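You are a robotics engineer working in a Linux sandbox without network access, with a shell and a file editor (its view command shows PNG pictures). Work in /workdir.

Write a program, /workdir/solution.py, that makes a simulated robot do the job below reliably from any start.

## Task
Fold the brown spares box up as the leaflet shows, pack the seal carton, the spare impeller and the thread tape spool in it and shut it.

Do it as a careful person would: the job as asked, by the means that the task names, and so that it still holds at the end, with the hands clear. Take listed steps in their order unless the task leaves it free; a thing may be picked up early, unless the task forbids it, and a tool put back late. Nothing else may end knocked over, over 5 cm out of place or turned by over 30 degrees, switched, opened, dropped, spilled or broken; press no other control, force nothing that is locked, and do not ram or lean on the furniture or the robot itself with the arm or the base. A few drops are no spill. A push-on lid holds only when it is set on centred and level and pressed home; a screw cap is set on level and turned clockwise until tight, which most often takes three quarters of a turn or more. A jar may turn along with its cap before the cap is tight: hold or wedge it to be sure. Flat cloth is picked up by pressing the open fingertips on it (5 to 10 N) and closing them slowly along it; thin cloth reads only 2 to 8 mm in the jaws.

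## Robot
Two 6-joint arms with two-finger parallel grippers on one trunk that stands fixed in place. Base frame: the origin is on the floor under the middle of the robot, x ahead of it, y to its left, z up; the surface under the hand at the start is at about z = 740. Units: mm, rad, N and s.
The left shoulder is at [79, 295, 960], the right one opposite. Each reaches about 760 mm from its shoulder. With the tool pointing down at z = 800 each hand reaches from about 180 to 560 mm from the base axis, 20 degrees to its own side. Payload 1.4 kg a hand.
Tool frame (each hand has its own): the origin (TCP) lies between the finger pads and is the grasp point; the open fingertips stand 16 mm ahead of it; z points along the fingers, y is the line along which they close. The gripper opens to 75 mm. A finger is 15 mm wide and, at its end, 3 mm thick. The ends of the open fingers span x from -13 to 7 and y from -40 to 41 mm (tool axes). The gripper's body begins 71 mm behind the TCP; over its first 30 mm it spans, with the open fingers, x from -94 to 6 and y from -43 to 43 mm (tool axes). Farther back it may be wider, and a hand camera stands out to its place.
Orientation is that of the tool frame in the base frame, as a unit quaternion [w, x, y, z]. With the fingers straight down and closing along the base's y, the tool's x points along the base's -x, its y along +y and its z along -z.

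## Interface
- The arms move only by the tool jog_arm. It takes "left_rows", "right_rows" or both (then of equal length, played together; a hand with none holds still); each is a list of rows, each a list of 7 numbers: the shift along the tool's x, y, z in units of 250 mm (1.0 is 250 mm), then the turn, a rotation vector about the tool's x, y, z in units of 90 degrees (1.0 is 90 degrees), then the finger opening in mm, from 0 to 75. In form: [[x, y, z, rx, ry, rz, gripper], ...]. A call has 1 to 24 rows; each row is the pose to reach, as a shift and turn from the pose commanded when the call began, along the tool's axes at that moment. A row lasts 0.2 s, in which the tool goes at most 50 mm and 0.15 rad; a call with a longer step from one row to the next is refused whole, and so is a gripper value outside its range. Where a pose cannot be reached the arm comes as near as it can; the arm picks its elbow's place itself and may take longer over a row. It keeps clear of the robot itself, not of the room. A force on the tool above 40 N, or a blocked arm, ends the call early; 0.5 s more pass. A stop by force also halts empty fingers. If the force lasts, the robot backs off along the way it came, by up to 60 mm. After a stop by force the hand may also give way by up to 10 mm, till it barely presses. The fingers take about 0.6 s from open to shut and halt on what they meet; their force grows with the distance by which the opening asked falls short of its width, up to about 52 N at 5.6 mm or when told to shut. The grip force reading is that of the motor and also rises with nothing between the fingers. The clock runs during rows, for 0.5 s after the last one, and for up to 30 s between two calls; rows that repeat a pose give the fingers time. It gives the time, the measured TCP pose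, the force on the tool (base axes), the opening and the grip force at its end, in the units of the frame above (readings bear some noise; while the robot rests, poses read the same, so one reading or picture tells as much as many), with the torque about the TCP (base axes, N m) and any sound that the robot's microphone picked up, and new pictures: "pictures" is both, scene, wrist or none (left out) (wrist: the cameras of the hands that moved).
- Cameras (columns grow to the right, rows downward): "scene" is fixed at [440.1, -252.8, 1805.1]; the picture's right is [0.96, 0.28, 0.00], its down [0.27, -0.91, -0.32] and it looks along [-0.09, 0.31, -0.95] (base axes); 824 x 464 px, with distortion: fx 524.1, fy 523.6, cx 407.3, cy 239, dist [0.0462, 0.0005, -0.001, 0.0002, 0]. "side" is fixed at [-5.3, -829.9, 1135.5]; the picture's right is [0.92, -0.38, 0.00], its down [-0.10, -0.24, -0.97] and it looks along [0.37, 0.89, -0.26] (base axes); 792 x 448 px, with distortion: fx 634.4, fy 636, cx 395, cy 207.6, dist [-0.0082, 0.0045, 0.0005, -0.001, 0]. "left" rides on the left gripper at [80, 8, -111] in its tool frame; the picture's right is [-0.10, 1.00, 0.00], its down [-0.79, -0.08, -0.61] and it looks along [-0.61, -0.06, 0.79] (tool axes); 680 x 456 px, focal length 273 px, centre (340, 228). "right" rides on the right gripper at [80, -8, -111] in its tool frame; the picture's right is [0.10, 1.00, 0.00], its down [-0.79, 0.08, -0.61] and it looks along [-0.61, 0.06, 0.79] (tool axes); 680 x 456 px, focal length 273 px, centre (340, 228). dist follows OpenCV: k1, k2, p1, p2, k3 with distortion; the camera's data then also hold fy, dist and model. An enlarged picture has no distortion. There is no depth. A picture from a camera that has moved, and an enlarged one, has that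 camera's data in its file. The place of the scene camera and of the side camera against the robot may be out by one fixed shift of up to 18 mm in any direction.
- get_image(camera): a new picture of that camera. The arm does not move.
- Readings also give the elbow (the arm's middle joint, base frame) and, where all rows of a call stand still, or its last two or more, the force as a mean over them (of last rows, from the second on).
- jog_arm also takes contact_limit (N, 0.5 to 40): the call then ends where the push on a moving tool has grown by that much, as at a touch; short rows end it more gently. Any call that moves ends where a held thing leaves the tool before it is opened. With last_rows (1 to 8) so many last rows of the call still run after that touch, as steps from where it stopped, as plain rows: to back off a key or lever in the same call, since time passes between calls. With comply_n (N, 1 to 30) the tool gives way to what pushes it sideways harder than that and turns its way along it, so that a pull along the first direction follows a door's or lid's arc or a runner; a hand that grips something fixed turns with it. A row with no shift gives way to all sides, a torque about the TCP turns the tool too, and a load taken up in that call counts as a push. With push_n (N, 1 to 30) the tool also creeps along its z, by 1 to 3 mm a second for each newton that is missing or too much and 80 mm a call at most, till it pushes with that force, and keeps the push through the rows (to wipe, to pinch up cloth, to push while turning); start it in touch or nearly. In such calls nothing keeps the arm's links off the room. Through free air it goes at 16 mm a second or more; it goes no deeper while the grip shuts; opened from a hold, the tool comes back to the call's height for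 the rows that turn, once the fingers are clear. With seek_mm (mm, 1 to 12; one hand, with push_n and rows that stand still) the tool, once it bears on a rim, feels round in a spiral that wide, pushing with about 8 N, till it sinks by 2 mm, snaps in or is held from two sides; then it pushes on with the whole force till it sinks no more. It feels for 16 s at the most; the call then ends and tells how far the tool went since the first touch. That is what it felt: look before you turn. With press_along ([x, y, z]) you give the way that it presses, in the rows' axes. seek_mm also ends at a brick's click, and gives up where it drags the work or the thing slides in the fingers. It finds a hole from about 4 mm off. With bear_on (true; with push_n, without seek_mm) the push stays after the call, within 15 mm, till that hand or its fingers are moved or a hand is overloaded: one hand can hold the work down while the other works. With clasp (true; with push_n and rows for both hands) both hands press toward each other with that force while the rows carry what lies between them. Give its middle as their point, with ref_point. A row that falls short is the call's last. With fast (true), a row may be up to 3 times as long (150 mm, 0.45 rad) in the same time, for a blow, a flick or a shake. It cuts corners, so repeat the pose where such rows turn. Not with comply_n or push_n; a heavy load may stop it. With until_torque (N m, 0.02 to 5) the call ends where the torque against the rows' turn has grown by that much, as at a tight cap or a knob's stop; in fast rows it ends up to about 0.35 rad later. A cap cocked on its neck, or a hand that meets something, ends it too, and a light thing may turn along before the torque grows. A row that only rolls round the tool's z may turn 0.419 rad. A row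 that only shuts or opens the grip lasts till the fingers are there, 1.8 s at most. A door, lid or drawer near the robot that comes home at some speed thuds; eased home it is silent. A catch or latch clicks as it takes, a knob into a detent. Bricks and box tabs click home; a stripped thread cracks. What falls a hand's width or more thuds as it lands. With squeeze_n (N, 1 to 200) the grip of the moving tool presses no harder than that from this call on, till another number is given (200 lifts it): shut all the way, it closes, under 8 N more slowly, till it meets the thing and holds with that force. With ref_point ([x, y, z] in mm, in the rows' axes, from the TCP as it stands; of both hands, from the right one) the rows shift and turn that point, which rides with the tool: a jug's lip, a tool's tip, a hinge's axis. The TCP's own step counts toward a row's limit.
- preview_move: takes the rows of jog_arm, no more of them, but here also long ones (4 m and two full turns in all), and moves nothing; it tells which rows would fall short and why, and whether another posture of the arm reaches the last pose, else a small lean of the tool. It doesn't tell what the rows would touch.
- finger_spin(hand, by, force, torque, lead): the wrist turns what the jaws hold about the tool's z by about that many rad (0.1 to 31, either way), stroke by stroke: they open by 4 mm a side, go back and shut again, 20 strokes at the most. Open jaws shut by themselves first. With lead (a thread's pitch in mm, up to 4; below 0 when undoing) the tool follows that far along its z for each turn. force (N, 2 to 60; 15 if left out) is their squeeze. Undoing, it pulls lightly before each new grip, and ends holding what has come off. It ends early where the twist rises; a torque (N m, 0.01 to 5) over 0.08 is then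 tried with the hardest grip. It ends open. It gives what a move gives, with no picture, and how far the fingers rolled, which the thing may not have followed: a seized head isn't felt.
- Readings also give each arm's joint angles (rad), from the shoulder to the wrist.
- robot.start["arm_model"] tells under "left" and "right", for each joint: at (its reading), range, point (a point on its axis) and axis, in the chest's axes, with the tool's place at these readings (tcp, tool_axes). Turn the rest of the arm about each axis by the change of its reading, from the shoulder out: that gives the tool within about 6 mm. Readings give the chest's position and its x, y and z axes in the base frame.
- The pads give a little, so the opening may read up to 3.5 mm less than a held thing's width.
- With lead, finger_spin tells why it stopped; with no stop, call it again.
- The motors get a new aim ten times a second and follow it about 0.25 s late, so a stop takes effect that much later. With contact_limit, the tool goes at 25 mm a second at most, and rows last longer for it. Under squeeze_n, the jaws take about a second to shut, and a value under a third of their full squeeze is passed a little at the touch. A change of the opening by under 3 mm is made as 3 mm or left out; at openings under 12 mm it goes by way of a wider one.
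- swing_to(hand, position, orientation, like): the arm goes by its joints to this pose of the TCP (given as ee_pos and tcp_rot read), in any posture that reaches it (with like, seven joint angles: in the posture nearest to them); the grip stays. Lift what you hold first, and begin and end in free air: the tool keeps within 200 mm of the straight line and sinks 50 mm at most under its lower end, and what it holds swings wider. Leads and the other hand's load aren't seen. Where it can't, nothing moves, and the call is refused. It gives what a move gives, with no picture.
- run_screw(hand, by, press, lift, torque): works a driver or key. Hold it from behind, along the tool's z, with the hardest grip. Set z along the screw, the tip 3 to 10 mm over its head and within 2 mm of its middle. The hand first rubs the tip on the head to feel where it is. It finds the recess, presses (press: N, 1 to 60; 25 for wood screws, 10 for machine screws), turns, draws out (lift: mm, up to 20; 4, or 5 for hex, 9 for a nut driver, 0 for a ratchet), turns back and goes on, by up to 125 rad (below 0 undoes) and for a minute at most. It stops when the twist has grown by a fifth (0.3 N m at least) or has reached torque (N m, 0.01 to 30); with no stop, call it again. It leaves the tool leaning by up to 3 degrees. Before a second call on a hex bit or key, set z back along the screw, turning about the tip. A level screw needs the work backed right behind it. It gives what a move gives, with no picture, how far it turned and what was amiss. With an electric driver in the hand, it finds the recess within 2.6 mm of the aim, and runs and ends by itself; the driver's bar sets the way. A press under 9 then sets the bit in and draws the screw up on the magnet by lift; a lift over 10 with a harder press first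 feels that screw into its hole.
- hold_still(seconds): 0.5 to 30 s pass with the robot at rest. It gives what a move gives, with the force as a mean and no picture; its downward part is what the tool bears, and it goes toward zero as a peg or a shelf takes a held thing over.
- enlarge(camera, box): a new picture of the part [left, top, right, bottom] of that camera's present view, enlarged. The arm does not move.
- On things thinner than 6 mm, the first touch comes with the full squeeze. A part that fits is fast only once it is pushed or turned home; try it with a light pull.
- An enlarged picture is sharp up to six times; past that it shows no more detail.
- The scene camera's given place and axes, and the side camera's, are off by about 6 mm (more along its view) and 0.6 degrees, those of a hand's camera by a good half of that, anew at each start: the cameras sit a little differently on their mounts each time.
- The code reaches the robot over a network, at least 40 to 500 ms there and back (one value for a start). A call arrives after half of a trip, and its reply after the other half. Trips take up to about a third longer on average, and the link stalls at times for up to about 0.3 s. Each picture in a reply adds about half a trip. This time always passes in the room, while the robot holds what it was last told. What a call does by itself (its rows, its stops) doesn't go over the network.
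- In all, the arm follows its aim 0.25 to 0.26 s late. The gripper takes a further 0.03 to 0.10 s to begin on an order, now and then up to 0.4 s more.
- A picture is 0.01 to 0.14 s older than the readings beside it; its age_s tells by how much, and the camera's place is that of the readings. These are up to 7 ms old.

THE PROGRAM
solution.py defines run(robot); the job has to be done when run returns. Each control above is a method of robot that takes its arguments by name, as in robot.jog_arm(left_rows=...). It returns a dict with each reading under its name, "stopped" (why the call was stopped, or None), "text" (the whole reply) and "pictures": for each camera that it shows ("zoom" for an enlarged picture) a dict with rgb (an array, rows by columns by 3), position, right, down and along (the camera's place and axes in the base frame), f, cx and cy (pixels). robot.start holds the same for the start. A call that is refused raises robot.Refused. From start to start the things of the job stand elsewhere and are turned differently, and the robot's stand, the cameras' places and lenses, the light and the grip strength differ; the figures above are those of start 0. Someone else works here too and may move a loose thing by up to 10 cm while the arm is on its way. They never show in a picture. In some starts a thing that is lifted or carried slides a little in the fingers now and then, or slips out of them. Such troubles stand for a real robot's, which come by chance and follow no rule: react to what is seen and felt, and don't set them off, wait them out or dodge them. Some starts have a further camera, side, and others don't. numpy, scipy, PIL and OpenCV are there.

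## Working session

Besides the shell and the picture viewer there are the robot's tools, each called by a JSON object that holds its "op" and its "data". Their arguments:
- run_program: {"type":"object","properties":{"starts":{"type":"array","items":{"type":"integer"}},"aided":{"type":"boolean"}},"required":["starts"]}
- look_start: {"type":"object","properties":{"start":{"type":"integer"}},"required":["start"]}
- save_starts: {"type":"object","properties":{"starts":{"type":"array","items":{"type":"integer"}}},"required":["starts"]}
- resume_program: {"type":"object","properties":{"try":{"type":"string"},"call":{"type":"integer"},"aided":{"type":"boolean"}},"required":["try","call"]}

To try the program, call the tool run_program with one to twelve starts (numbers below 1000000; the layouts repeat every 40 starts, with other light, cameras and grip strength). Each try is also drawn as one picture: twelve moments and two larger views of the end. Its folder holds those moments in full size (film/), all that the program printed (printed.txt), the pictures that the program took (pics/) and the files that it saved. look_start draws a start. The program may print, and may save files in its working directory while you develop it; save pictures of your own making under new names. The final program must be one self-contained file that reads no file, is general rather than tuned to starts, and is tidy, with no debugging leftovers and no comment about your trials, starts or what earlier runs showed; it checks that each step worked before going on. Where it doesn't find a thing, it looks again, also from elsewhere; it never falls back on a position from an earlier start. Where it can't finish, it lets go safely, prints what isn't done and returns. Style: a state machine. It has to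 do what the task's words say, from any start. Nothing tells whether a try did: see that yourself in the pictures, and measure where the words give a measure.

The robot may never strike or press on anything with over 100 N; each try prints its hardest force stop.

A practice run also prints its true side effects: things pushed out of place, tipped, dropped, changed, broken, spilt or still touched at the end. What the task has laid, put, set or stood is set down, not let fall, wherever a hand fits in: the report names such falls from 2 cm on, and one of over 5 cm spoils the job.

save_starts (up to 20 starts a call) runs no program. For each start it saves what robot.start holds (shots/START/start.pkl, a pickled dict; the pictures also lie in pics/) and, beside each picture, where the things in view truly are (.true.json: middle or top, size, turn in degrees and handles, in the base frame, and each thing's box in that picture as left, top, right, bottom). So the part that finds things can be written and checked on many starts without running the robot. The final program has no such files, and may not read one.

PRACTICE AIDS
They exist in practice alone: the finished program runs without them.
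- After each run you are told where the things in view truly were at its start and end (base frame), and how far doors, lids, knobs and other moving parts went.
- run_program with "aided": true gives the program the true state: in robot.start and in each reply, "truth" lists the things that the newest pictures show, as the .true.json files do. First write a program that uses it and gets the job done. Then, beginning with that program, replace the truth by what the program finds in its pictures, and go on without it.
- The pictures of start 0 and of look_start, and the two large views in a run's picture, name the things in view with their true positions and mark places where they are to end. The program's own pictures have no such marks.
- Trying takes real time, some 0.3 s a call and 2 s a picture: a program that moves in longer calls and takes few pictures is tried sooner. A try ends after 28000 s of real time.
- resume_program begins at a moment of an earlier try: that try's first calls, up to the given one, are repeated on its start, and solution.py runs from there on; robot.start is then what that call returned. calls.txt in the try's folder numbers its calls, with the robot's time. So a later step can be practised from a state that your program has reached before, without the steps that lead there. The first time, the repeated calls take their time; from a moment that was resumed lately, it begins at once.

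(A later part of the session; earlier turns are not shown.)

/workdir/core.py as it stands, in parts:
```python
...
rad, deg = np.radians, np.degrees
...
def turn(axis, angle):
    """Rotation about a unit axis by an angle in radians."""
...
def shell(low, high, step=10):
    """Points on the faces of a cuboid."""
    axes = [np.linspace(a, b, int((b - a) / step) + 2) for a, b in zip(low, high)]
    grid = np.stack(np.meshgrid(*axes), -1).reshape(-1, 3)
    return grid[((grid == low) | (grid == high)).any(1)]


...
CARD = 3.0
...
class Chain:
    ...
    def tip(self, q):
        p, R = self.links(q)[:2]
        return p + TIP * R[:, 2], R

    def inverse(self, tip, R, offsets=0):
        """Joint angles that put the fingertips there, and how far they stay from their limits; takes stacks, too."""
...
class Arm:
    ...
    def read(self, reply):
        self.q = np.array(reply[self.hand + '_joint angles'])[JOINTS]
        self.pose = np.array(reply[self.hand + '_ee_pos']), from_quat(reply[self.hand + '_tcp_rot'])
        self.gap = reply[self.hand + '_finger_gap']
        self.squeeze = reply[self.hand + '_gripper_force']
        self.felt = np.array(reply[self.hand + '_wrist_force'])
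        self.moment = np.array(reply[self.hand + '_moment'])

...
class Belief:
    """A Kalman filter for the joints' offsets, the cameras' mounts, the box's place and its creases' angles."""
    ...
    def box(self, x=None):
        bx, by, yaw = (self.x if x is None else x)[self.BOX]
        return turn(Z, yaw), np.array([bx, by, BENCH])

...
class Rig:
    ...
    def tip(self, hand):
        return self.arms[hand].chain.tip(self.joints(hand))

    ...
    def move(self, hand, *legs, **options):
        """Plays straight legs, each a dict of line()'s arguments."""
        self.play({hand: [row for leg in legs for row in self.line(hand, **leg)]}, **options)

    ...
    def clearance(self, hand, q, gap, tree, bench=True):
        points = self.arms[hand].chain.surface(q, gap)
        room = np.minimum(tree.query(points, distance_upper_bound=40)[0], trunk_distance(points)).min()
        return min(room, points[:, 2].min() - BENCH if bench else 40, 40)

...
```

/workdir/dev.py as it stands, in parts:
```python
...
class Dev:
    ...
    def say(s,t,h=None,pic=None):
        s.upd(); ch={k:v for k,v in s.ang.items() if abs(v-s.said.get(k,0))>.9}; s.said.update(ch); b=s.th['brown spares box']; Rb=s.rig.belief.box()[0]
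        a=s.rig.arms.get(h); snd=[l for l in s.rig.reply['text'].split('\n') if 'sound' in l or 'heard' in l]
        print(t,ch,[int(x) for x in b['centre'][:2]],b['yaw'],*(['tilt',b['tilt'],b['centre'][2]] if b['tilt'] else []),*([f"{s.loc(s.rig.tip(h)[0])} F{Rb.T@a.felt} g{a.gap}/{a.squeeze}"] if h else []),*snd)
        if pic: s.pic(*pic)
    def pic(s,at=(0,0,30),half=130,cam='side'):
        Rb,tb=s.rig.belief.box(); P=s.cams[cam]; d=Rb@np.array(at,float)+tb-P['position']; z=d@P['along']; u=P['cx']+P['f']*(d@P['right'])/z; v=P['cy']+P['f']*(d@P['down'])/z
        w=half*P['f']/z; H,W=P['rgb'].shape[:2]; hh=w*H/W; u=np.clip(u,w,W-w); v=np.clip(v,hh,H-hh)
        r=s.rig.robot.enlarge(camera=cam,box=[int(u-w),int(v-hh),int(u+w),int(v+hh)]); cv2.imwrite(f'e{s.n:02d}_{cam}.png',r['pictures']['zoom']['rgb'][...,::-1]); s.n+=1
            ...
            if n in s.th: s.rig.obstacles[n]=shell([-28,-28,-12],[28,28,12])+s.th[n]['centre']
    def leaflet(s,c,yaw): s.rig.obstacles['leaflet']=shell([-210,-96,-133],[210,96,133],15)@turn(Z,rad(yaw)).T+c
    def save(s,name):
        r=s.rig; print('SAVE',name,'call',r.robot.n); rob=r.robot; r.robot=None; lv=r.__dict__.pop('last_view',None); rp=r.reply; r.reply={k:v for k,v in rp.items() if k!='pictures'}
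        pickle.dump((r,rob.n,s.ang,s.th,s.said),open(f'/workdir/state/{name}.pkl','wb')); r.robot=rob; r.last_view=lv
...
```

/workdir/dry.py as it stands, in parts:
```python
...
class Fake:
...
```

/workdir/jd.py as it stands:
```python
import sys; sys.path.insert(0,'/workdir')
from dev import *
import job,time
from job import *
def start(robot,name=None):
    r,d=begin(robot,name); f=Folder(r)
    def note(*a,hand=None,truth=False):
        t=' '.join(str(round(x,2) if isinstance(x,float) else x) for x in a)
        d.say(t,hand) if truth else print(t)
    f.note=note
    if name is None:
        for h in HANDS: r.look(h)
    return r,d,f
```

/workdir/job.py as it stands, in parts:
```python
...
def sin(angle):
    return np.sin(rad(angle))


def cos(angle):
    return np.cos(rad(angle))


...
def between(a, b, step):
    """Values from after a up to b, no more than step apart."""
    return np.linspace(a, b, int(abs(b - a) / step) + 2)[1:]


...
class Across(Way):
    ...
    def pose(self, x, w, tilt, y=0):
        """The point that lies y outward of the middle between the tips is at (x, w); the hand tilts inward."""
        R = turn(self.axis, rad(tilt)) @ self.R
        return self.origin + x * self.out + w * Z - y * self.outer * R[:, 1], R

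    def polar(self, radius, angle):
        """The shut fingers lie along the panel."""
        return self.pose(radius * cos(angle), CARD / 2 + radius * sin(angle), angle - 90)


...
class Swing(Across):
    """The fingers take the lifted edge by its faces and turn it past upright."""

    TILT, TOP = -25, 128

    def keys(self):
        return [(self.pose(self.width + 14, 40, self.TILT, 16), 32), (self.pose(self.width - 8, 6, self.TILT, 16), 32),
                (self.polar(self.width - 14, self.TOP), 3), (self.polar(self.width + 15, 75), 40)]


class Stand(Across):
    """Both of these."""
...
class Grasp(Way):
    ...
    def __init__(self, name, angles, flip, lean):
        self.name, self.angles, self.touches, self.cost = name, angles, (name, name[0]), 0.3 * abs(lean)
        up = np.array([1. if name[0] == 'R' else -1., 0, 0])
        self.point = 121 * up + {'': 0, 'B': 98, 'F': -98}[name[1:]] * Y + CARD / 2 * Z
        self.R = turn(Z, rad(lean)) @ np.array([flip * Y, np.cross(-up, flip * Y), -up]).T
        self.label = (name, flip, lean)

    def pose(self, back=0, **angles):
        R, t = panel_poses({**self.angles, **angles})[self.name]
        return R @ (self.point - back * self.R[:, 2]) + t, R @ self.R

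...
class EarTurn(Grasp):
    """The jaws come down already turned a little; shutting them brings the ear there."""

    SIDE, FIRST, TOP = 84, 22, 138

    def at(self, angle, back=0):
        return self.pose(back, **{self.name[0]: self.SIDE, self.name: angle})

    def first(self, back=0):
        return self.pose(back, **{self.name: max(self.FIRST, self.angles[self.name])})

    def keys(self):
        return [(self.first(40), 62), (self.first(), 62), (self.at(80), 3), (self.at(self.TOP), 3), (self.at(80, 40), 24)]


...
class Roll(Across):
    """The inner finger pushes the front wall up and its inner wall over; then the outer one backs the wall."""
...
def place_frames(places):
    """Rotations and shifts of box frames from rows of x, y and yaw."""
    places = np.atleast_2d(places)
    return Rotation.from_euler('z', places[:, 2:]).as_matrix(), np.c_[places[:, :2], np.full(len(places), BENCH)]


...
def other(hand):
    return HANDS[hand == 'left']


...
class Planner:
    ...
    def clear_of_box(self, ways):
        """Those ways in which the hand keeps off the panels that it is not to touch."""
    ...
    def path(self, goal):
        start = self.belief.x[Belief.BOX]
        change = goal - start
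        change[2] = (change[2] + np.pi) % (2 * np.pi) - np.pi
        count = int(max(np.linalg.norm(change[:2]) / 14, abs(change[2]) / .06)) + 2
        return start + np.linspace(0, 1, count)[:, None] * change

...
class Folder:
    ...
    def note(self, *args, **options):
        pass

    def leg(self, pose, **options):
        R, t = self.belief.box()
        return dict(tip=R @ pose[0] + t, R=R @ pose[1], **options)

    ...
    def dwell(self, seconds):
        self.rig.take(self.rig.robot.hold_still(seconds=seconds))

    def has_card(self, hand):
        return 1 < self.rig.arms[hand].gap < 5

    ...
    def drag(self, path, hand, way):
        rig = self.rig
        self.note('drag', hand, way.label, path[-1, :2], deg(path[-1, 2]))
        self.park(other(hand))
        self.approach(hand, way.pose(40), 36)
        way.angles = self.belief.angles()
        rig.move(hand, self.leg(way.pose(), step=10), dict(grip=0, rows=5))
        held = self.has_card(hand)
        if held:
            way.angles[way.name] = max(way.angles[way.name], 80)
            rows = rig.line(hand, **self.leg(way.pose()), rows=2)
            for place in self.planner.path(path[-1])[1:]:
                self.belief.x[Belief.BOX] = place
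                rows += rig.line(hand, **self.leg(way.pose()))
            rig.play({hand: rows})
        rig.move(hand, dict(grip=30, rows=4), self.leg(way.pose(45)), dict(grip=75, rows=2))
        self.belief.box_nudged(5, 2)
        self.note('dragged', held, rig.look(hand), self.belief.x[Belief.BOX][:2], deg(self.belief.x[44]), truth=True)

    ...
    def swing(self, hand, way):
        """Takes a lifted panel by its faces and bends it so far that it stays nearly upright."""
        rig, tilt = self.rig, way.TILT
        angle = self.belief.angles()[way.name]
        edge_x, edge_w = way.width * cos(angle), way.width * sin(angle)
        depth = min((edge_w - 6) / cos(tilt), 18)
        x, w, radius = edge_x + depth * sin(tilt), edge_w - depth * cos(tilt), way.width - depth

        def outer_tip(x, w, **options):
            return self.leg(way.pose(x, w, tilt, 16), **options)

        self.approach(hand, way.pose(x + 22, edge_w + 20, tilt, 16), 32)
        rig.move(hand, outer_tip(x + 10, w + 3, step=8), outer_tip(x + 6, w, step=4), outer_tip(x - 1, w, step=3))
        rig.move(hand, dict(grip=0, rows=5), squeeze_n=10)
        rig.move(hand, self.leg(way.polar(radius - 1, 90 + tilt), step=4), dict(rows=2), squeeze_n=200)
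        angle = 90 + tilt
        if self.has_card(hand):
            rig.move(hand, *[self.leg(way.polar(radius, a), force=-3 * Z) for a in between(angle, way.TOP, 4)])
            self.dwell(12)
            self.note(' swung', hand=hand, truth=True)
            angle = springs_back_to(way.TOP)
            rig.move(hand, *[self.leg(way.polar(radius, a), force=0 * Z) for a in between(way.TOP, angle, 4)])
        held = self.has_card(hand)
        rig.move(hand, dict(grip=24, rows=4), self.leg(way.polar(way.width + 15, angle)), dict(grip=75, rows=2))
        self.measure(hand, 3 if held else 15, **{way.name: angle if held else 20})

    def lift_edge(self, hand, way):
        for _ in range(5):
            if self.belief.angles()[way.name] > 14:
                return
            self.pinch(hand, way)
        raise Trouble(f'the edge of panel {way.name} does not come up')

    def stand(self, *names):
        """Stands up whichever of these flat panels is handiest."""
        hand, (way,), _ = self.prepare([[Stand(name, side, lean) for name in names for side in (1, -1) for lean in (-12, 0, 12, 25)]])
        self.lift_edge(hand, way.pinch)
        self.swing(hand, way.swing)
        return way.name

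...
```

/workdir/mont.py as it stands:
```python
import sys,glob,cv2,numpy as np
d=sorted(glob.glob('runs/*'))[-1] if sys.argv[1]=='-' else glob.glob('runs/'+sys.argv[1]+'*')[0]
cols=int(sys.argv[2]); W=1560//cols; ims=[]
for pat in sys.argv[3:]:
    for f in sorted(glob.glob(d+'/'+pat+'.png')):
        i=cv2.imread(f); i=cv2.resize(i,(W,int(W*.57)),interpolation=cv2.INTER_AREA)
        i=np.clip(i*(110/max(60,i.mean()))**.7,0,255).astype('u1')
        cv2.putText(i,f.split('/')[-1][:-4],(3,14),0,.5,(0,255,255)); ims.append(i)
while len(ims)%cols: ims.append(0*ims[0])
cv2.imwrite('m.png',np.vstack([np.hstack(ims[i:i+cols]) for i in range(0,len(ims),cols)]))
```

View /workdir/runs/039_start10/e00_side.png

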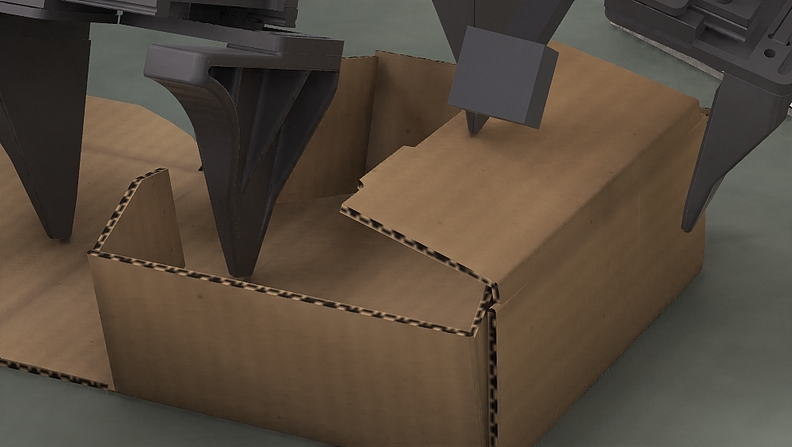

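```bash
cd /workdir
cat > solution.py <<'E'
import sys; sys.path.insert(0,'/workdir')
from jd import *
def run(robot):
    r,d,f=start(robot,'roll1'); B=r.belief; H='right'
    way=Roll(1,25)
    def over(phi,tilt=0,rr=40,clear=1):
        x=-6.9-rr*cos(phi)-1.5*sin(phi); w=56.5-rr*sin(phi)+1.5*cos(phi)
        gap=(1.5+clear-x)/cos(tilt)
        return way.pose(x,w,tilt,-gap/2),gap
    def go(phi,tilt,N,rows=3):
        p,g=over(phi,tilt); r.move(H,f.leg(p,grip=g,force=-N*Z,finger=-way.outer*g/2,rows=rows,step=4),dict(rows=1))
        d.say(f'phi {phi} g {g:.0f} err {B.box()[0].T@(r.tip(H)[0]-f.leg(p)["tip"])}',H)
    go(-15,-6,5); go(0,0,7); d.pic((0,-50,40),90)
    for phi in (15,30,45,60,75,85):
        go(phi,0,8)
        if phi in(30,60): d.pic((0,-50,40),90)
    r.move(H,dict(grip=0,rows=5),squeeze_n=15); d.say('shut',H); d.pic((0,-50,40),90); print(r.reply['text'][:600])
    r.move(H,dict(grip=30,force=0*Z,rows=4),f.leg(way.pose(-3.5,85,0)),squeeze_n=200); d.say('off',H); d.pic((0,-20,30),130,'scene'); d.pic()
    d.save('roll2')
E
python dry.py 10
```

```text
calls 12 []
```

{"op": "resume_program", "data": {"try": "039_start10", "call": 299, "aided": true}}

```text
start 10: the program ran to its end; ended at 769 s after 38 calls; force stops 0; side effects: sp box inner is still touched; sp box lid is still touched; picture: runs/040_start10/film.png
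truly, at the start (base frame, mm): brown spares box middle [392.0, -16.0, 741.0], turned 45.0 degrees; seal carton middle [253.0, -260.0, 752.0], turned 23.0 degrees; brown spares box inside top [391.0, -15.0, 743.0], turned 45.0 degrees; spare impeller middle [469.0, -253.0, 751.0], turned -74.0 degrees; thread tape spool middle [620.0, -203.0, 749.0], turned -129.0 degrees; brown spares box left back ear middle [246.0, -31.0, 741.0], turned to 0.0 degrees (shut 90.0, open 0.0); brown spares box back wall middle [326.0, 50.0, 741.0], turned to -0.0 degrees (shut 90.0, open 0.0); brown spares box left front ear middle [377.0, -162.0, 741.0], turned to -0.0 degrees (shut 90.0, open 0.0); brown spares box left lid wing middle [188.0, 43.0, 741.0], turned to 0.0 degrees (shut 90.0, open 0.0); brown spares box lid middle [263.0, 113.0, 741.0], turned to -0.0 degrees (shut 90.0, open 0.0); brown spares box left side middle [311.0, -97.0, 741.0], turned to -0.0 degrees (shut 90.0, open 0.0); brown spares box lid flap middle [203.0, 173.0, 741.0], turned to 0.0 degrees (shut 90.0, open 0.0); brown spares box right back ear middle [407.0, 130.0, 741.0], turned to 0.0 degrees (shut 90.0, open 0.0); brown spares box right lid wing middle [333.0, 188.0, 741.0], turned to 0.0 degrees (shut 90.0, open 0.0); brown spares box front wall middle [459.0, -83.0, 741.0], turned to -0.0 degrees (shut 90.0, open 0.0); brown spares box wall top middle [481.0, -105.0, 741.0], turned to -0.0 degrees (shut 90.0, open 0.0)
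truly, at the end (base frame, mm): brown spares box middle [382.0, 27.0, 741.0], turned 51.0 degrees; seal carton middle [253.0, -260.0, 752.0], turned 23.0 degrees; brown spares box inside top [381.0, 28.0, 743.0], turned 51.0 degrees; spare impeller middle [469.0, -253.0, 751.0], turned -74.0 degrees; thread tape spool middle [620.0, -203.0, 749.0], turned -129.0 degrees; brown spares box back wall middle [309.0, 87.0, 741.0], turned to -0.0 degrees (shut 90.0, open 0.0); brown spares box inner wall middle [430.0, -13.0, 812.0], turned to 80.6 degrees (shut 90.0, open 0.0); brown spares box wall top middle [448.0, -27.0, 797.0], turned to 2.1 degrees (shut 90.0, open 0.0); brown spares box right back ear middle [371.0, 120.0, 775.0], turned to 81.2 degrees (shut 90.0, open 0.0); brown spares box front wall middle [441.0, -21.0, 768.0], turned to 71.0 degrees (shut 90.0, open 0.0); brown spares box left back ear middle [289.0, 19.0, 776.0], turned to 81.6 degrees (shut 90.0, open 0.0); brown spares box lid middle [241.0, 143.0, 741.0], turned to 0.1 degrees (shut 90.0, open 0.0); brown spares box left front ear middle [392.0, -66.0, 776.0], turned to 83.5 degrees (shut 90.0, open 0.0); brown spares box right front ear middle [475.0, 35.0, 775.0], turned to 83.8 degrees (shut 90.0, open 0.0); brown spares box left side middle [323.0, -46.0, 768.0], turned to 75.1 degrees (shut 90.0, open 0.0); brown spares box right lid wing middle [303.0, 224.0, 742.0], turned to 0.3 degrees (shut 90.0, open 0.0)
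truly, parts that move: brown spares box left back ear turns from 90 (shut) to 0 (open) degrees: 0 at the start, 0 to 81.9 on the way, 81.6 at the end; brown spares box back wall turns from 90 (shut) to 0 (open) degrees: -0 at the start, -0.1 to 9.3 on the way, -0 at the end; brown spares box left front ear turns from 90 (shut) to 0 (open) degrees: -0 at the start, -0 to 101.7 on the way, 83.5 at the end; brown spares box left lid wing turns from 90 (shut) to 0 (open) degrees: 0 at the start, 0 to 0.5 on the way, 0.5 at the end; brown spares box lid turns from 90 (shut) to 0 (open) degrees: -0 at the start, -0 to 0.1 on the way, 0.1 at the end; brown spares box left side turns from 90 (shut) to 0 (open) degrees: -0 at the start, -0 to 84 on the way, 75.1 at the end; brown spares box lid flap turns from 90 (shut) to 0 (open) degrees: 0 at the start, 0 to 0.1 on the way, 0.1 at the end; brown spares box right back ear turns from 90 (shut) to 0 (open) degrees: 0 at the start, 0 to 81.3 on the way, 81.2 at the end
phi -15 g 48 err [ 1.7 -1.1  4.4] {'LF': 101.1, 'L': 75.9, 'R': 76.4, 'RF': 99.5, 'I': 70.0} [382, 27] 51.0 [  1.7 -46.2  72.7] F[ 0.8 -1.6  4.5] g48.2/0.0
phi 0 g 49 err [ 2.1 -1.7 12.1] {'I': 74.3} [382, 27] 51.0 [  2.1 -46.   72.6] F[ 0.6 -0.8  7.4] g48.2/0.1
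phi 15 g 48 err [ 2.3 -0.1 17.9] {'L': 77.7, 'R': 77.7, 'I': 79.5} [382, 27] 51.0 [  2.3 -44.9  68.1] F[-3.7 -0.4 16.6] g48.2/0.2
phi 30 g 45 err [ 2.2  3.3 24.3] {'I': 82.4} [382, 27] 51.0 [  2.2 -43.3  64.6] F[-3.4 -0.6 19.4] g45.2/0.2
phi 45 g 39 err [ 2.5  4.9 30.7] {'L': 79.3, 'T': 6.8, 'R': 79.1, 'I': 87.4} [382, 27] 51.0 [  2.5 -44.8  62.5] F[-8.1  1.2 24. ] g41.6/12.8
phi 60 g 31 err [ 3.6  4.1 35.9] {'LF': 99.4, 'L': 80.5, 'T': 4.1, 'R': 80.2, 'RF': 98.1, 'I': 94.5} [382, 27] 51.0 [  3.6 -49.5  61. ] F[-9.1  1.9 25.3] g33.6/14.6
phi 75 g 21 err [ 4.5  6.4 39.6] {'LF': 97.6, 'L': 81.7, 'F': 91.3, 'T': 1.4, 'R': 81.2, 'RF': 96.2, 'I': 101.9} [382, 27] 51.0 [  4.5 -52.   60.4] F[-7.7 -0.3 27.3] g25.8/25.6
phi 85 g 14 err [ 4.5  2.8 37.4] {'LF': 89.6, 'L': 83.5, 'F': 89.7, 'T': 11.3, 'R': 83.5, 'RF': 89.6, 'I': 117.1} [382, 27] 51.0 [  4.5 -59.   56.7] F[-8.2  0.1 25.6] g15.6/13.7
shut {'I': 118.8} [382, 27] 51.0 [  4.6 -59.1  55.9] F[-8.   0.8 25.6] g15.2/12.1
time: 766.2
left_ee_pos: [301.4, 96.4, 759.6]
left_tcp_rot: [0.077, 0.88, 0.437, -0.169]
left_wrist_force: [1.8, -1.3, 9.4]
left_mean force: [1.9, -0.93, 9.44]
left_moment: [0.21, 0.25, -0.05]
left_finger_gap: 69.4
left_gripper_force: 0.1
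left_joint angles: [0.639, 0.508, 0.0, 2.133, 0.517, 1.197, -1.583]
left_elbow: [178.9, 212.0, 1190.8]
right_ee_pos: [421.0, -11.6, 808.9]
right_tcp_rot: [0.209, -0.386, 0.892, 0.108]
right_wrist_force: [-5.7, -5.6, 25.6]
right_mean force: [-5.82, -4.9, 25.23]
right_moment: [-0.01, 0.2, -0.05]
right_finger_gap: 15.2
right_gripper_force: 12.1
right_joint angle
off {'LF': 83.6, 'L': 75.1, 'F': 71.1, 'T': 2.1, 'RF': 83.8, 'I': 80.6} [382, 27] 51.0 [  2.1 -61.7  87.5] F[ 0.7 -0.8 -0.1] g29.6/0.0
SAVE roll2 call 337
```

```bash
cd /workdir && python mont.py - 2 'e0[0-5]*'
```

```text
(no output)
```

View /workdir/m.png

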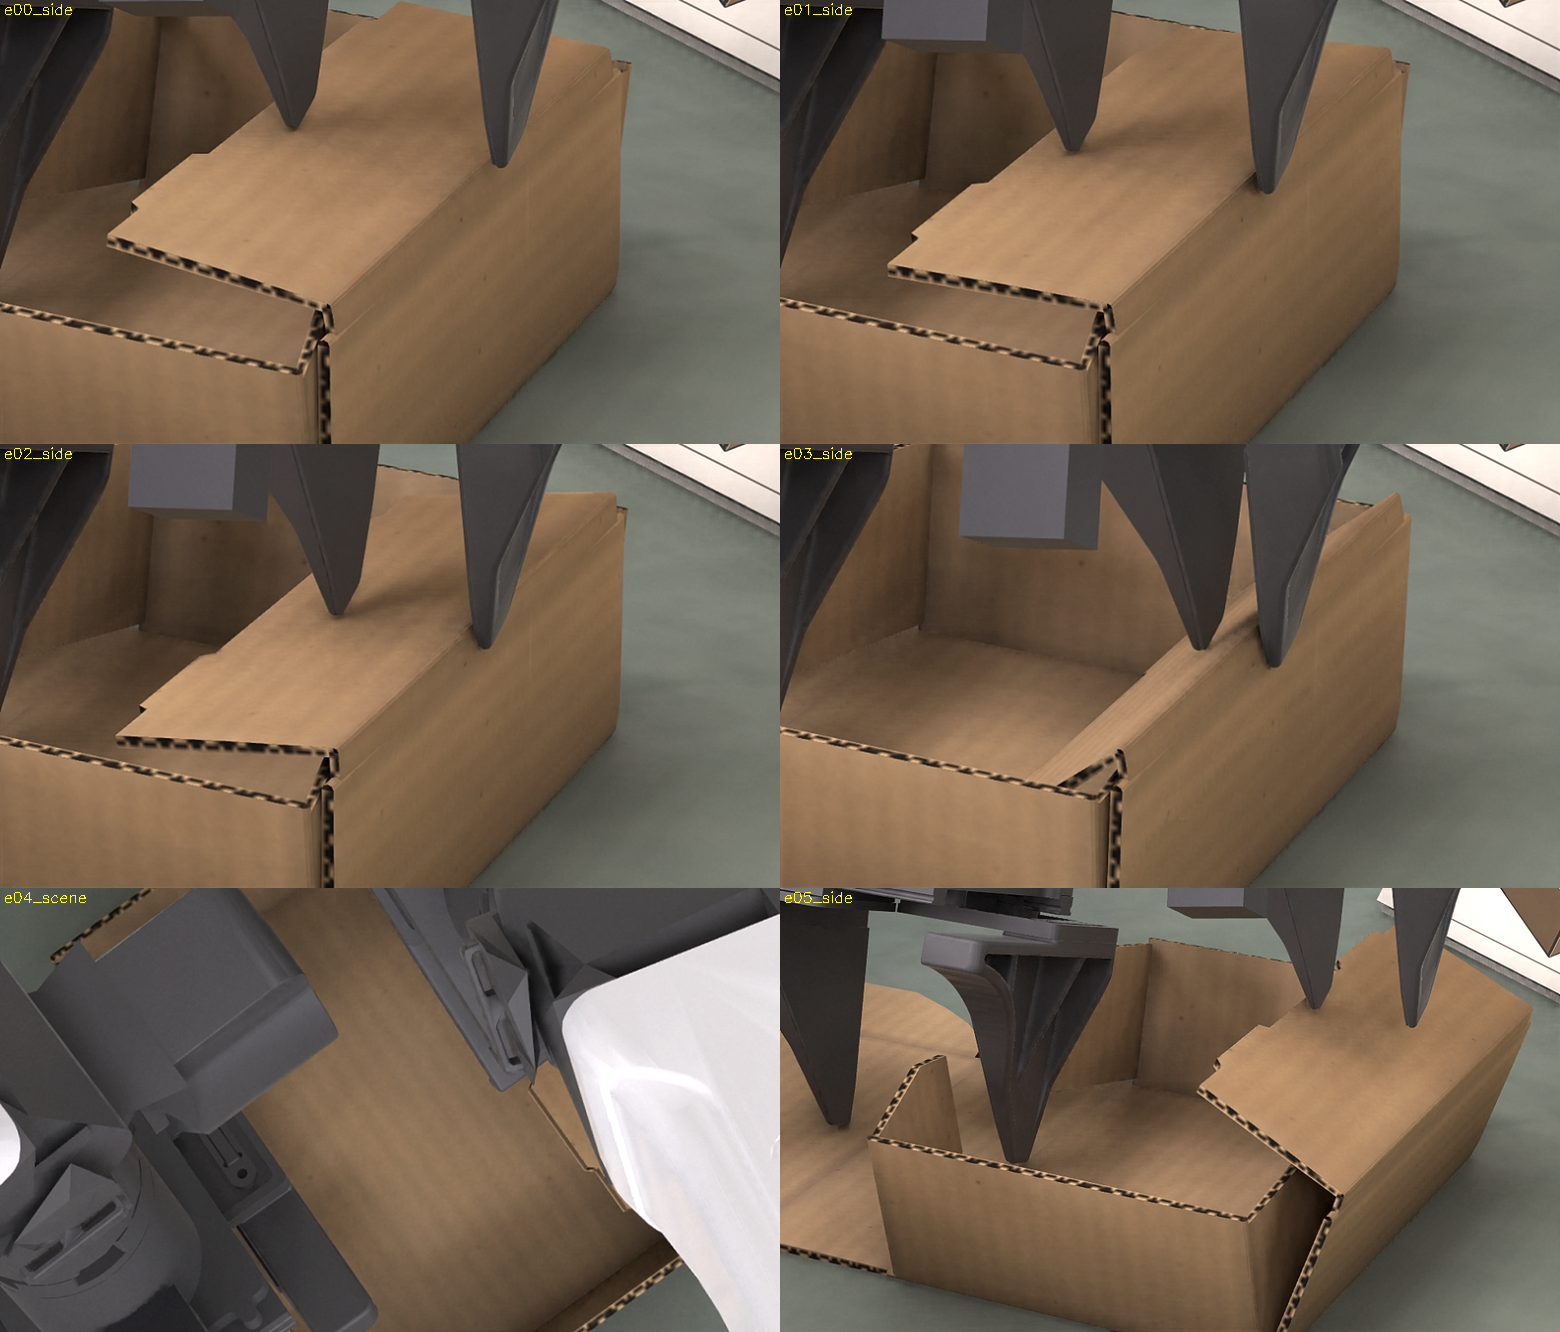

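```bash
cd /workdir
cut -c1-220 runs/034_start10/printed.txt | grep -v '^ *seen' | head -60; cat runs/034_start10/solution.py
```

```text
choose R ('left', -1, 25, 0) 32
pinched level -3.0 n3 gaps [62.0, 52.6, 50.8, 50.6] {'R': 44.4} [392, -16] 45.0
 scooped s=12 [ 12.6  39.9 -26.4] {'R': 62.3} [386, -23] 44.0 tilt 1 743.0 [99.1 -2.2 42.4] F[ 1.1 -2.  -0.1] g2.0/52.1
 swung [-32.7  36.1  36.9] {'B': -1.0, 'R': 127.4} [387, -25] 45.0 tilt 1 742.0 [53.8 -2.7 38.6] F[-0.1  0.5  3.6] g2.0/51.9
 swung [ 11.   42.8 -14.1] {'R': 76.5} [391, -16] 45.0 [97.5  1.9 45.3] F[-1.1  2.2 -1.2] g2.0/52.0
SAVE standR call 44
choose R ('left', 1, 0, 20) 34
 press 81 err [-0.2  0.2 -0.7] {'B': 0.0, 'R': 76.5} [391, -16] 44.0 [114.1   0.2  50.2] F[ 3.1 -0.4 10.9] g0.0/39.3
 press 100 err [-16.    0.3  -5.7] {'LF': 1.1, 'R': 123.2} [391, -16] 44.0 [79.8  0.3 45.6] F[-1.7  2.7  6.3] g0.0/39.9
 press 125 err [ -8.    4.1 -12.8] {'RB': -5.2, 'R': 138.9, 'RF': -5.2} [391, -16] 44.0 [65.7  4.1 30.1] F[1.  1.1 5.5] g0.0/39.6
 press 148 err [5.  3.5 1.2] {'RB': -12.1, 'R': 142.5, 'RF': -12.0} [391, -16] 44.0 [63.2  3.5 28.6] F[1.4 2.8 8.7] g0.0/40.3
 held {'RB': -19.8, 'R': 145.0, 'RF': -19.5} [391, -16] 44.0 [63.2  3.5 28.6] F[1.4 2.8 8.7] g0.0/40.3
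choose L ('left', 1, 12, 0) 0
pinched level -2.5 n4 gaps [58.2, 51.2, 50.8, 48.8] {'L': 44.9} [388, -20] 44.0
 scooped s=15 [ 11.4  38.  -26.7] {'L': 61.0} [395, -14] 45.0 tilt 1 744.0 [-97.9  -0.7  39.3] F[-0.2 -2.8  0.6] g2.0/52.6
 swung [-28.9  33.1  36.9] {'LF': 0.1, 'L': 125.9} [396, -15] 44.0 [-57.6  -1.5  34.3] F[-0.2  2.4  2.1] g2.0/52.5
 swung [ 10.4  41.4 -14.5] {'B': -1.0, 'L': 74.2} [389, -20] 44.0 tilt 1 743.0 [-96.9  -1.2  42.7] F[ 1.6  3.5 -0.4] g2.0/51.8
SAVE standL call 107
choose L ('left', 1, 0, 10) 35
 press 77 err [-0.5 -1.6  0.6] {'B': 0.1, 'L': 75.5} [389, -20] 44.0 [-117.    -1.6   47.8] F[-4.3  0.2 12.5] g0.0/40.3
 press 100 err [ 19.2   4.5 -13.4] {'L': 127.0} [389, -19] 44.0 [-75.5   4.5  34.9] F[-0.5 -1.9  2.5] g0.0/40.6
 press 125 err [ 10.9  10.8 -20.4] {'LB': -1.1, 'LF': -1.1, 'L': 135.4, 'R': 85.4} [403, -6] 46.0 [-61.7  10.8  19.5] F[-1.6 -0.6  4.1] g0.0/40.2
 press 148 err [ -0.3  12.  -12. ] {'LB': -4.5, 'LF': -4.4, 'L': 138.3} [407, -1] 46.0 [-58.   12.   13.2] F[-2.2  1.1  6.6] g0.0/40.3
 held {'LB': -5.7, 'LF': -5.6} [407, -1] 46.0 [-58.   12.   13.2] F[-2.2  1.1  6.6] g0.0/40.3
SAVE sides call 130
import sys; sys.path.insert(0,'/workdir')
from fold import *
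def run(robot):
    r,d=begin(robot); B=r.belief
    for h in HANDS: r.look(h)
    park(r,'right'); r.look('right')
    for n in 'RL':
        c=choose(r,n,keys,hands=['left']); pinch(c,d); stand(c,d); d.save('stand'+n)
        c=choose(r,n,rkeys,leans=(0,15,30),tilts=(-10,0,10,20)); press(c,d,148)
    d.save('sides')
```

```bash
cd /workdir && python - <<'E'
s=open('job.py').read()
s=s.replace('''    TILT, TOP = -25, 128

    def keys(self):
        return [(self.pose(self.width + 14, 40, self.TILT, 16), 32), (self.pose(self.width - 8, 6, self.TILT, 16), 32),
                (self.polar(self.width - 14, self.TOP), 3), (self.polar(self.width + 15, 75), 40)]
''','''    TILT, TOP, END = -25, 130, 158

    def pressing(self, radius, share):
        """From TOP on the jaws open and the outer fingertip alone presses the panel down to END."""
        angle, gap = self.TOP + share * (self.END - self.TOP), CARD + 28 * share
        x, w = radius * cos(angle) + CARD / 2 * sin(angle), CARD / 2 + radius * sin(angle) - CARD / 2 * cos(angle)
        return self.pose(x, w, self.TOP - 90 - 25 * share, gap / 2), gap

    def keys(self):
        return [(self.pose(self.width + 14, 40, self.TILT, 16), 32), (self.pose(self.width - 8, 6, self.TILT, 16), 32),
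                (self.polar(self.width - 14, self.TOP), 3), self.pressing(self.width - 14, 1), (self.polar(self.width + 15, 90), 40)]
''')
old=s[s.index("            rig.move(hand, *[self.leg(way.polar(radius, a), force=-3 * Z) for a in between(angle, way.TOP, 4)])"):s.index("        held = self.has_card(hand)\n        rig.move(hand, dict(grip=24, rows=4), self.leg(way.polar(way.width + 15, angle))")]
s=s.replace(old,'''            rig.move(hand, *[self.leg(way.polar(radius, a), force=-np.interp(a, [100, way.TOP], [3, 6]) * Z)
                             for a in between(angle, way.TOP, 4)])
            self.note(' swung', hand=hand, truth=True)
            self.press_over(hand, way, radius)
            angle = 90
            rig.move(hand, *[self.leg(way.polar(radius, a), force=0 * Z) for a in between(way.TOP, angle, 4)])
''')
s=s.replace('''    def lift_edge(self, hand, way):''','''    def press_over(self, hand, way, radius):
        """Presses a grasped panel nearly flat on its neighbour, lets the crease set and grasps the panel again."""
        rig, press = self.rig, 6 + 5 * (way.name in 'LR')

        def leg(share):
            pose, gap = way.pressing(radius, share)
            return self.leg(pose, grip=gap if share else 0, force=-(6 + share * (press - 6)) * Z, finger=way.outer * gap / 2, rows=2)

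        for share in between(0, 1, .15):
            rig.move(hand, leg(share))
            self.note(f' over {share:.2f}', self.belief.box()[0].T @ (rig.tip(hand)[0] - leg(share)['tip']), hand=hand, truth=True)
        while press < 18 and rig.tip(hand)[0][2] > leg(1)['tip'][2] + 2:
            press += 2.5
            rig.move(hand, leg(1))
            self.note(f' press {press}', self.belief.box()[0].T @ (rig.tip(hand)[0] - leg(1)['tip']), hand=hand, truth=True)
        self.dwell(12)
        self.note(' held', hand=hand, truth=True)
        press = 4
        rig.move(hand, *[leg(share) for share in between(1, 0, .15)], dict(rows=2))
        self.note(' back', hand=hand, truth=True)

    def lift_edge(self, hand, way):''')
s=s.replace("SIDE, FIRST, TOP = 84, 22, 138","SIDE, FIRST, TOP = 87, 22, 148").replace("self.point = 121 * up + {'': 0, 'B': 98, 'F': -98}","self.point = 123 * up + {'': 0, 'B': 103, 'F': -103}")
open('job.py','w').write(s)
E
cat > solution.py <<'E'
import sys; sys.path.insert(0,'/workdir')
from jd import *
def run(robot):
    r,d,f=start(robot); B=r.belief; d.leaflet((688,129,873),-73)
    n=f.stand('L','R'); d.save('side1'); f.stand('LR'.replace(n,'')); d.pic(); d.save('sides')
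E
time python dry.py 10 v | cut -c1-1500
```

```text
calls 2 ['']Traceback (most recent call last):
  File "/workdir/dry.py", line 26, in <module>
    with contextlib.redirect_stdout(f): runpy.run_path('/workdir/solution.py')['run'](F)
                                        ~~~~~~~~~~~~~~~~~~~~~~~~~~~~~~~~~~~~~~~~~~~~~^^^
  File "/workdir/solution.py", line 5, in run
    n=f.stand('L','R'); d.save('side1'); f.stand('LR'.replace(n,'')); d.pic(); d.save('sides')
  File "/workdir/job.py", line 518, in stand
    hand, (way,), _ = self.prepare([[Stand(name, side, lean) for name in names for side in (1, -1) for lean in (-12, 0, 12, 25)]])
                      ~~~~~~~~~~~~^^^^^^^^^^^^^^^^^^^^^^^^^^^^^^^^^^^^^^^^^^^^^^^^^^^^^^^^^^^^^^^^^^^^^^^^^^^^^^^^^^^^^^^^^^^^^^^^
  File "/workdir/job.py", line 382, in prepare
    raise Trouble('there is no place at which the hands reach the box')
core.Trouble: there is no place at which the hands reach the box

real	0m0.592s
user	0m0.637s
sys	0m0.064s
```

```bash
cd /workdir && cat > t1.py <<'E'
from dry import *
from jd import *
F=Fake(10); Rig.look=lambda s,h,**k: 1
r,d,f=start(F); d.leaflet((688,129,873),-73); P=f.planner
ways=P.clear_of_box([Stand(name, side, lean) for name in 'LR' for side in (1, -1) for lean in (-12, 0, 12, 25)])
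print(len(ways)); place=r.belief.x[Belief.BOX]
np.set_printoptions(precision=2)
for h in HANDS:
  for w in ways:
    R,t=place_frames(place); tips=w.tips@R[0].T+t
    q,room=r.arms[h].chain.inverse(tips,R[0]@w.turns)
    if room.min()>-.05:
        tree=cKDTree(np.vstack([P.resting[other(h)],*r.obstacles.values()]))
        print(h,w.label,room,[round(r.clearance(h,k,g,tree,False)) for k,g in zip(q,w.gaps)])
E
python t1.py
```

```text
16
left ('L', 1, 12, 0) [0.98 1.03 1.21 1.   0.36 0.56 1.1  1.19 0.97] [40, 40, 40, 40, 11, 14, 40, 40, 40]
left ('L', 1, 25, 0) [1.7  1.75 1.27 1.71 1.14 1.33 1.26 1.91 1.64] [36, 36, 40, 35, 0, 6, 40, 40, 40]
left ('R', -1, 12, 0) [0.9  0.95 1.23 0.93 0.19 0.41 1.17 1.21 0.92] [40, 40, 40, 33, 4, 3, 40, 40, 40]
left ('R', -1, 25, 0) [1.62 1.67 1.32 1.64 0.97 1.18 1.29 1.92 1.62] [40, 40, 40, 40, 3, 9, 40, 40, 40]
```

```bash
cd /workdir && python - <<'E'
s=open('dev.py').read()
s=s.replace("s.rig.obstacles['leaflet']=shell([-210,-96,-133],[210,96,133],15)@turn(Z,rad(yaw)).T+c","P=shell([-210,-96,-133],[210,96,133],8); P=np.array([(x,-96+192*t,-133+266*t) for x in range(-210,211,14) for t in np.linspace(0,1,24)]); s.rig.obstacles['leaflet']=P@turn(Z,rad(yaw)).T+c")
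open('dev.py','w').write(s)
E
python t1.py; time python dry.py 10 v | cut -c1-1500
```

```text
16
left ('L', 1, 12, 0) [0.98 1.03 1.21 1.   0.36 0.56 1.1  1.19 0.97] [40, 40, 40, 40, 11, 14, 40, 40, 40]
left ('L', 1, 25, 0) [1.7  1.75 1.27 1.71 1.14 1.33 1.26 1.91 1.64] [36, 36, 40, 35, 0, 6, 40, 40, 40]
left ('R', -1, 12, 0) [0.9  0.95 1.23 0.93 0.19 0.41 1.17 1.21 0.92] [40, 40, 40, 40, 40, 40, 40, 40, 40]
left ('R', -1, 25, 0) [1.62 1.67 1.32 1.64 0.97 1.18 1.29 1.92 1.62] [40, 40, 40, 40, 40, 40, 40, 40, 40]
calls 59 ["plan left [('R', -1, 25, 0)] None", "drag left ('R', 1, 14) [410.   5.] 40.0", "plan left [('L', 1, 12, 0)] None", '']
real	0m1.250s
user	0m1.407s
sys	0m0.044s
```

View /workdir/shots/10/pics/000_side.png

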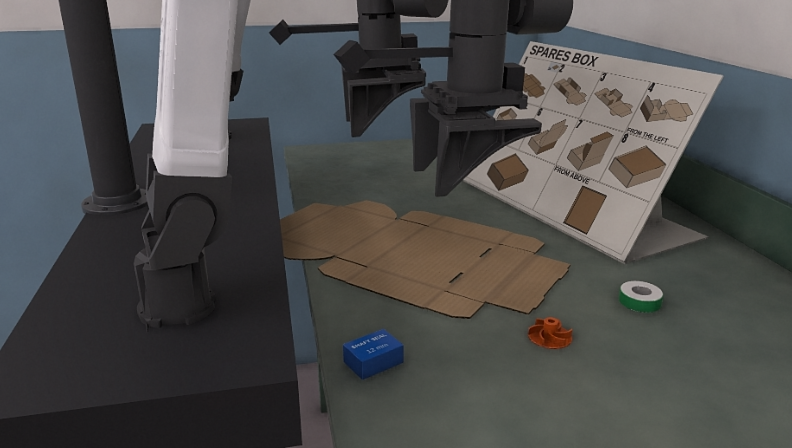

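{"op": "run_program", "data": {"starts": [10], "aided": true}}

```text
start 10: the program crashed; ended at 177 s after 104 calls; force stops 0; side effects: none; picture: runs/041_start10/film.png
truly, at the start (base frame, mm): brown spares box middle [392.0, -16.0, 741.0], turned 45.0 degrees; seal carton middle [253.0, -260.0, 752.0], turned 23.0 degrees; brown spares box inside top [391.0, -15.0, 743.0], turned 45.0 degrees; spare impeller middle [469.0, -253.0, 751.0], turned -74.0 degrees; thread tape spool middle [620.0, -203.0, 749.0], turned -129.0 degrees; brown spares box left back ear middle [246.0, -31.0, 741.0], turned to 0.0 degrees (shut 90.0, open 0.0); brown spares box back wall middle [326.0, 50.0, 741.0], turned to -0.0 degrees (shut 90.0, open 0.0); brown spares box left front ear middle [377.0, -162.0, 741.0], turned to -0.0 degrees (shut 90.0, open 0.0); brown spares box left lid wing middle [188.0, 43.0, 741.0], turned to 0.0 degrees (shut 90.0, open 0.0); brown spares box lid middle [263.0, 113.0, 741.0], turned to -0.0 degrees (shut 90.0, open 0.0); brown spares box left side middle [311.0, -97.0, 741.0], turned to -0.0 degrees (shut 90.0, open 0.0); brown spares box lid flap middle [203.0, 173.0, 741.0], turned to 0.0 degrees (shut 90.0, open 0.0); brown spares box right back ear middle [407.0, 130.0, 741.0], turned to 0.0 degrees (shut 90.0, open 0.0); brown spares box right lid wing middle [333.0, 188.0, 741.0], turned to 0.0 degrees (shut 90.0, open 0.0); brown spares box front wall middle [459.0, -83.0, 741.0], turned to -0.0 degrees (shut 90.0, open 0.0); brown spares box wall top middle [481.0, -105.0, 741.0], turned to -0.0 degrees (shut 90.0, open 0.0)
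truly, at the end (base frame, mm): brown spares box middle [385.0, -40.0, 741.0], turned 41.0 degrees; seal carton middle [253.0, -260.0, 752.0], turned 23.0 degrees; brown spares box inside top [384.0, -39.0, 743.0], turned 41.0 degrees; spare impeller middle [469.0, -253.0, 751.0], turned -74.0 degrees; thread tape spool middle [620.0, -203.0, 749.0], turned -129.0 degrees; brown spares box right side middle [462.0, 28.0, 764.0], turned to 54.5 degrees (shut 90.0, open 0.0); brown spares box right back ear middle [401.0, 97.0, 764.0], turned to 0.0 degrees (shut 90.0, open 0.0); brown spares box right front ear middle [524.0, -42.0, 764.0], turned to -0.1 degrees (shut 90.0, open 0.0); brown spares box back wall middle [323.0, 31.0, 741.0], turned to 0.0 degrees (shut 90.0, open 0.0); brown spares box front wall middle [448.0, -111.0, 741.0], turned to -0.0 degrees (shut 90.0, open 0.0); brown spares box right lid wing middle [339.0, 167.0, 742.0], turned to 0.1 degrees (shut 90.0, open 0.0); brown spares box wall top middle [468.0, -134.0, 742.0], turned to 0.0 degrees (shut 90.0, open 0.0); brown spares box lid middle [264.0, 97.0, 742.0], turned to 0.0 degrees (shut 90.0, open 0.0); brown spares box inner wall middle [488.0, -157.0, 742.0], turned to 0.0 degrees (shut 90.0, open 0.0); brown spares box left side middle [300.0, -116.0, 742.0], turned to 0.9 degrees (shut 90.0, open 0.0); brown spares box left back ear middle [239.0, -46.0, 743.0], turned to 1.1 degrees (shut 90.0, open 0.0)
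truly, parts that move: brown spares box left back ear turns from 90 (shut) to 0 (open) degrees: 0 at the start, 0 to 1.2 on the way, 1.1 at the end; brown spares box back wall turns from 90 (shut) to 0 (open) degrees: -0 at the start, -0.3 to 0.8 on the way, 0 at the end; brown spares box left front ear turns from 90 (shut) to 0 (open) degrees: -0 at the start, -0 to -0 on the way, -0 at the end; brown spares box left lid wing turns from 90 (shut) to 0 (open) degrees: 0 at the start, 0 to 0 on the way, 0 at the end; brown spares box lid turns from 90 (shut) to 0 (open) degrees: -0 at the start, -0.1 to 0.1 on the way, 0 at the end; brown spares box left side turns from 90 (shut) to 0 (open) degrees: -0 at the start, -0 to 1.2 on the way, 0.9 at the end; brown spares box lid flap turns from 90 (shut) to 0 (open) degrees: 0 at the start, 0 to 0 on the way, 0 at the end; brown spares box right back ear turns from 90 (shut) to 0 (open) degrees: 0 at the start, 0 to 0.1 on the way, 0 at the end
.2, 47.2] {'R': 6.7} [394, -14] 45.0
 seen {'R': '7+-1.8'} fit 0.97 {} [393, -16] 45.0
pinched -3.0 2 [60.6, 52.0, 49.8, 49.2] {'R': 52.2} [393, -15] 45.0
 seen {'R': '23+-1.6'} fit 0.99 {'R': 22.5} [392, -17] 45.0
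 swung {'L': 1.2, 'R': 130.5} [388, -19] 44.0 [57.4  3.2 30.9] F[-1.8  1.8  6.8] g2.8/8.4
 over 0.14 [ 0.6  5.3 -6.6] {'R': 126.9} [388, -19] 44.0 [59.2  5.3 23.5] F[1.3 0.3 3.5] g6.8/1.3
 over 0.29 [ 2.7  8.8 -9.9] {'R': 122.9} [384, -21] 44.0 [57.6  8.8 17.4] F[1.3 0.1 3.9] g11.4/1.5
 over 0.43 [  2.2  11.  -12.8] {'R': 118.4} [377, -25] 44.0 [53.5 11.  11.9] F[ 1.2 -0.6  4.5] g15.4/0.8
 over 0.57 [ 6.9 10.7 -9.6] {'R': 111.4} [376, -26] 44.0 [54.5 10.7 12.6] F[ 3.2 -1.5  5.8] g19.2/0.0
 over 0.71 [10.6 11.4 -7.4] {'R': 104.9} [375, -26] 44.0 [54.7 11.4 12.4] F[ 2.2 -1.3  6.5] g22.8/0.0
 over 0.86 [15.  11.9 -5.1] {'R': 99.3} [374, -28] 44.0 [55.6 11.9 12.5] F[ 2.6 -0.4  8.1] g26.4/0.1
 over 1.00 [18.8 11.1 -2.6] {'R': 92.7} [374, -28] 44.0 [56.  11.1 12.9] F[ 2.9 -0.2 10.3] g30.8/0.2
 held {} [373, -29] 44.0 [56.  11.6 12.6] F[ 3.5 -0.   8.8] g30.8/0.1
 back {'R': 124.7} [364, -35] 41.0 [48.9 11.4  9.1] F[ 0.3 -0.1  1.3] g2.6/14.4
 seen {'R': '90+-3.0'} fit 0.95 {'LB': 1.2, 'R': 70.0} [393, -29] 44.0
SAVE side1 call 83
drag left ('R', 1, 14) [410.   5.] 40.0
dragged False 0.76 [383.9 -32.4] 41.93 {'R': 54.5} [385, -40] 41.0
drag left ('R', 1, 14) [390.   5.] 40.0
dragged False 0.62 [383.3 -35. ] 41.61 {} [385, -40] 41.0
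drag left ('R', 1, 14) [390.   5.] 40.0
dragged False 0.62 [383.2 -35.3] 41.54 {} [385, -40] 41.0
Traceback (most recent call last):
  File "solution.py", line 5, in run
    n=f.stand('L','R'); d.save('side1'); f.stand('LR'.replace(n,'')); d.pic(); d.save('sides')
                                         ~~~~~~~^^^^^^^^^^^^^^^^^^^^
  File "/workdir/job.py", line 518, in stand
    hand, (way,), _ = self.prepare([[Stand(name, side, lean) for name in names for side in (1, -1) for lean in (-12, 0, 12, 25)]])
                      ~~~~~~~~~~~~^^^^^^^^^^^^^^^^^^^^^^^^^^^^^^^^^^^^^^^^^^^^^^^^^^^^^^^^^^^^^^^^^^^^^^^^^^^^^^^^^^^^^^^^^^^^^^^^
  File "/workdir/job.py", line 382, in prepare
    raise Trouble('there is no place at which the hands reach the box')
core.Trouble: there is no place at which the hands reach the box
```

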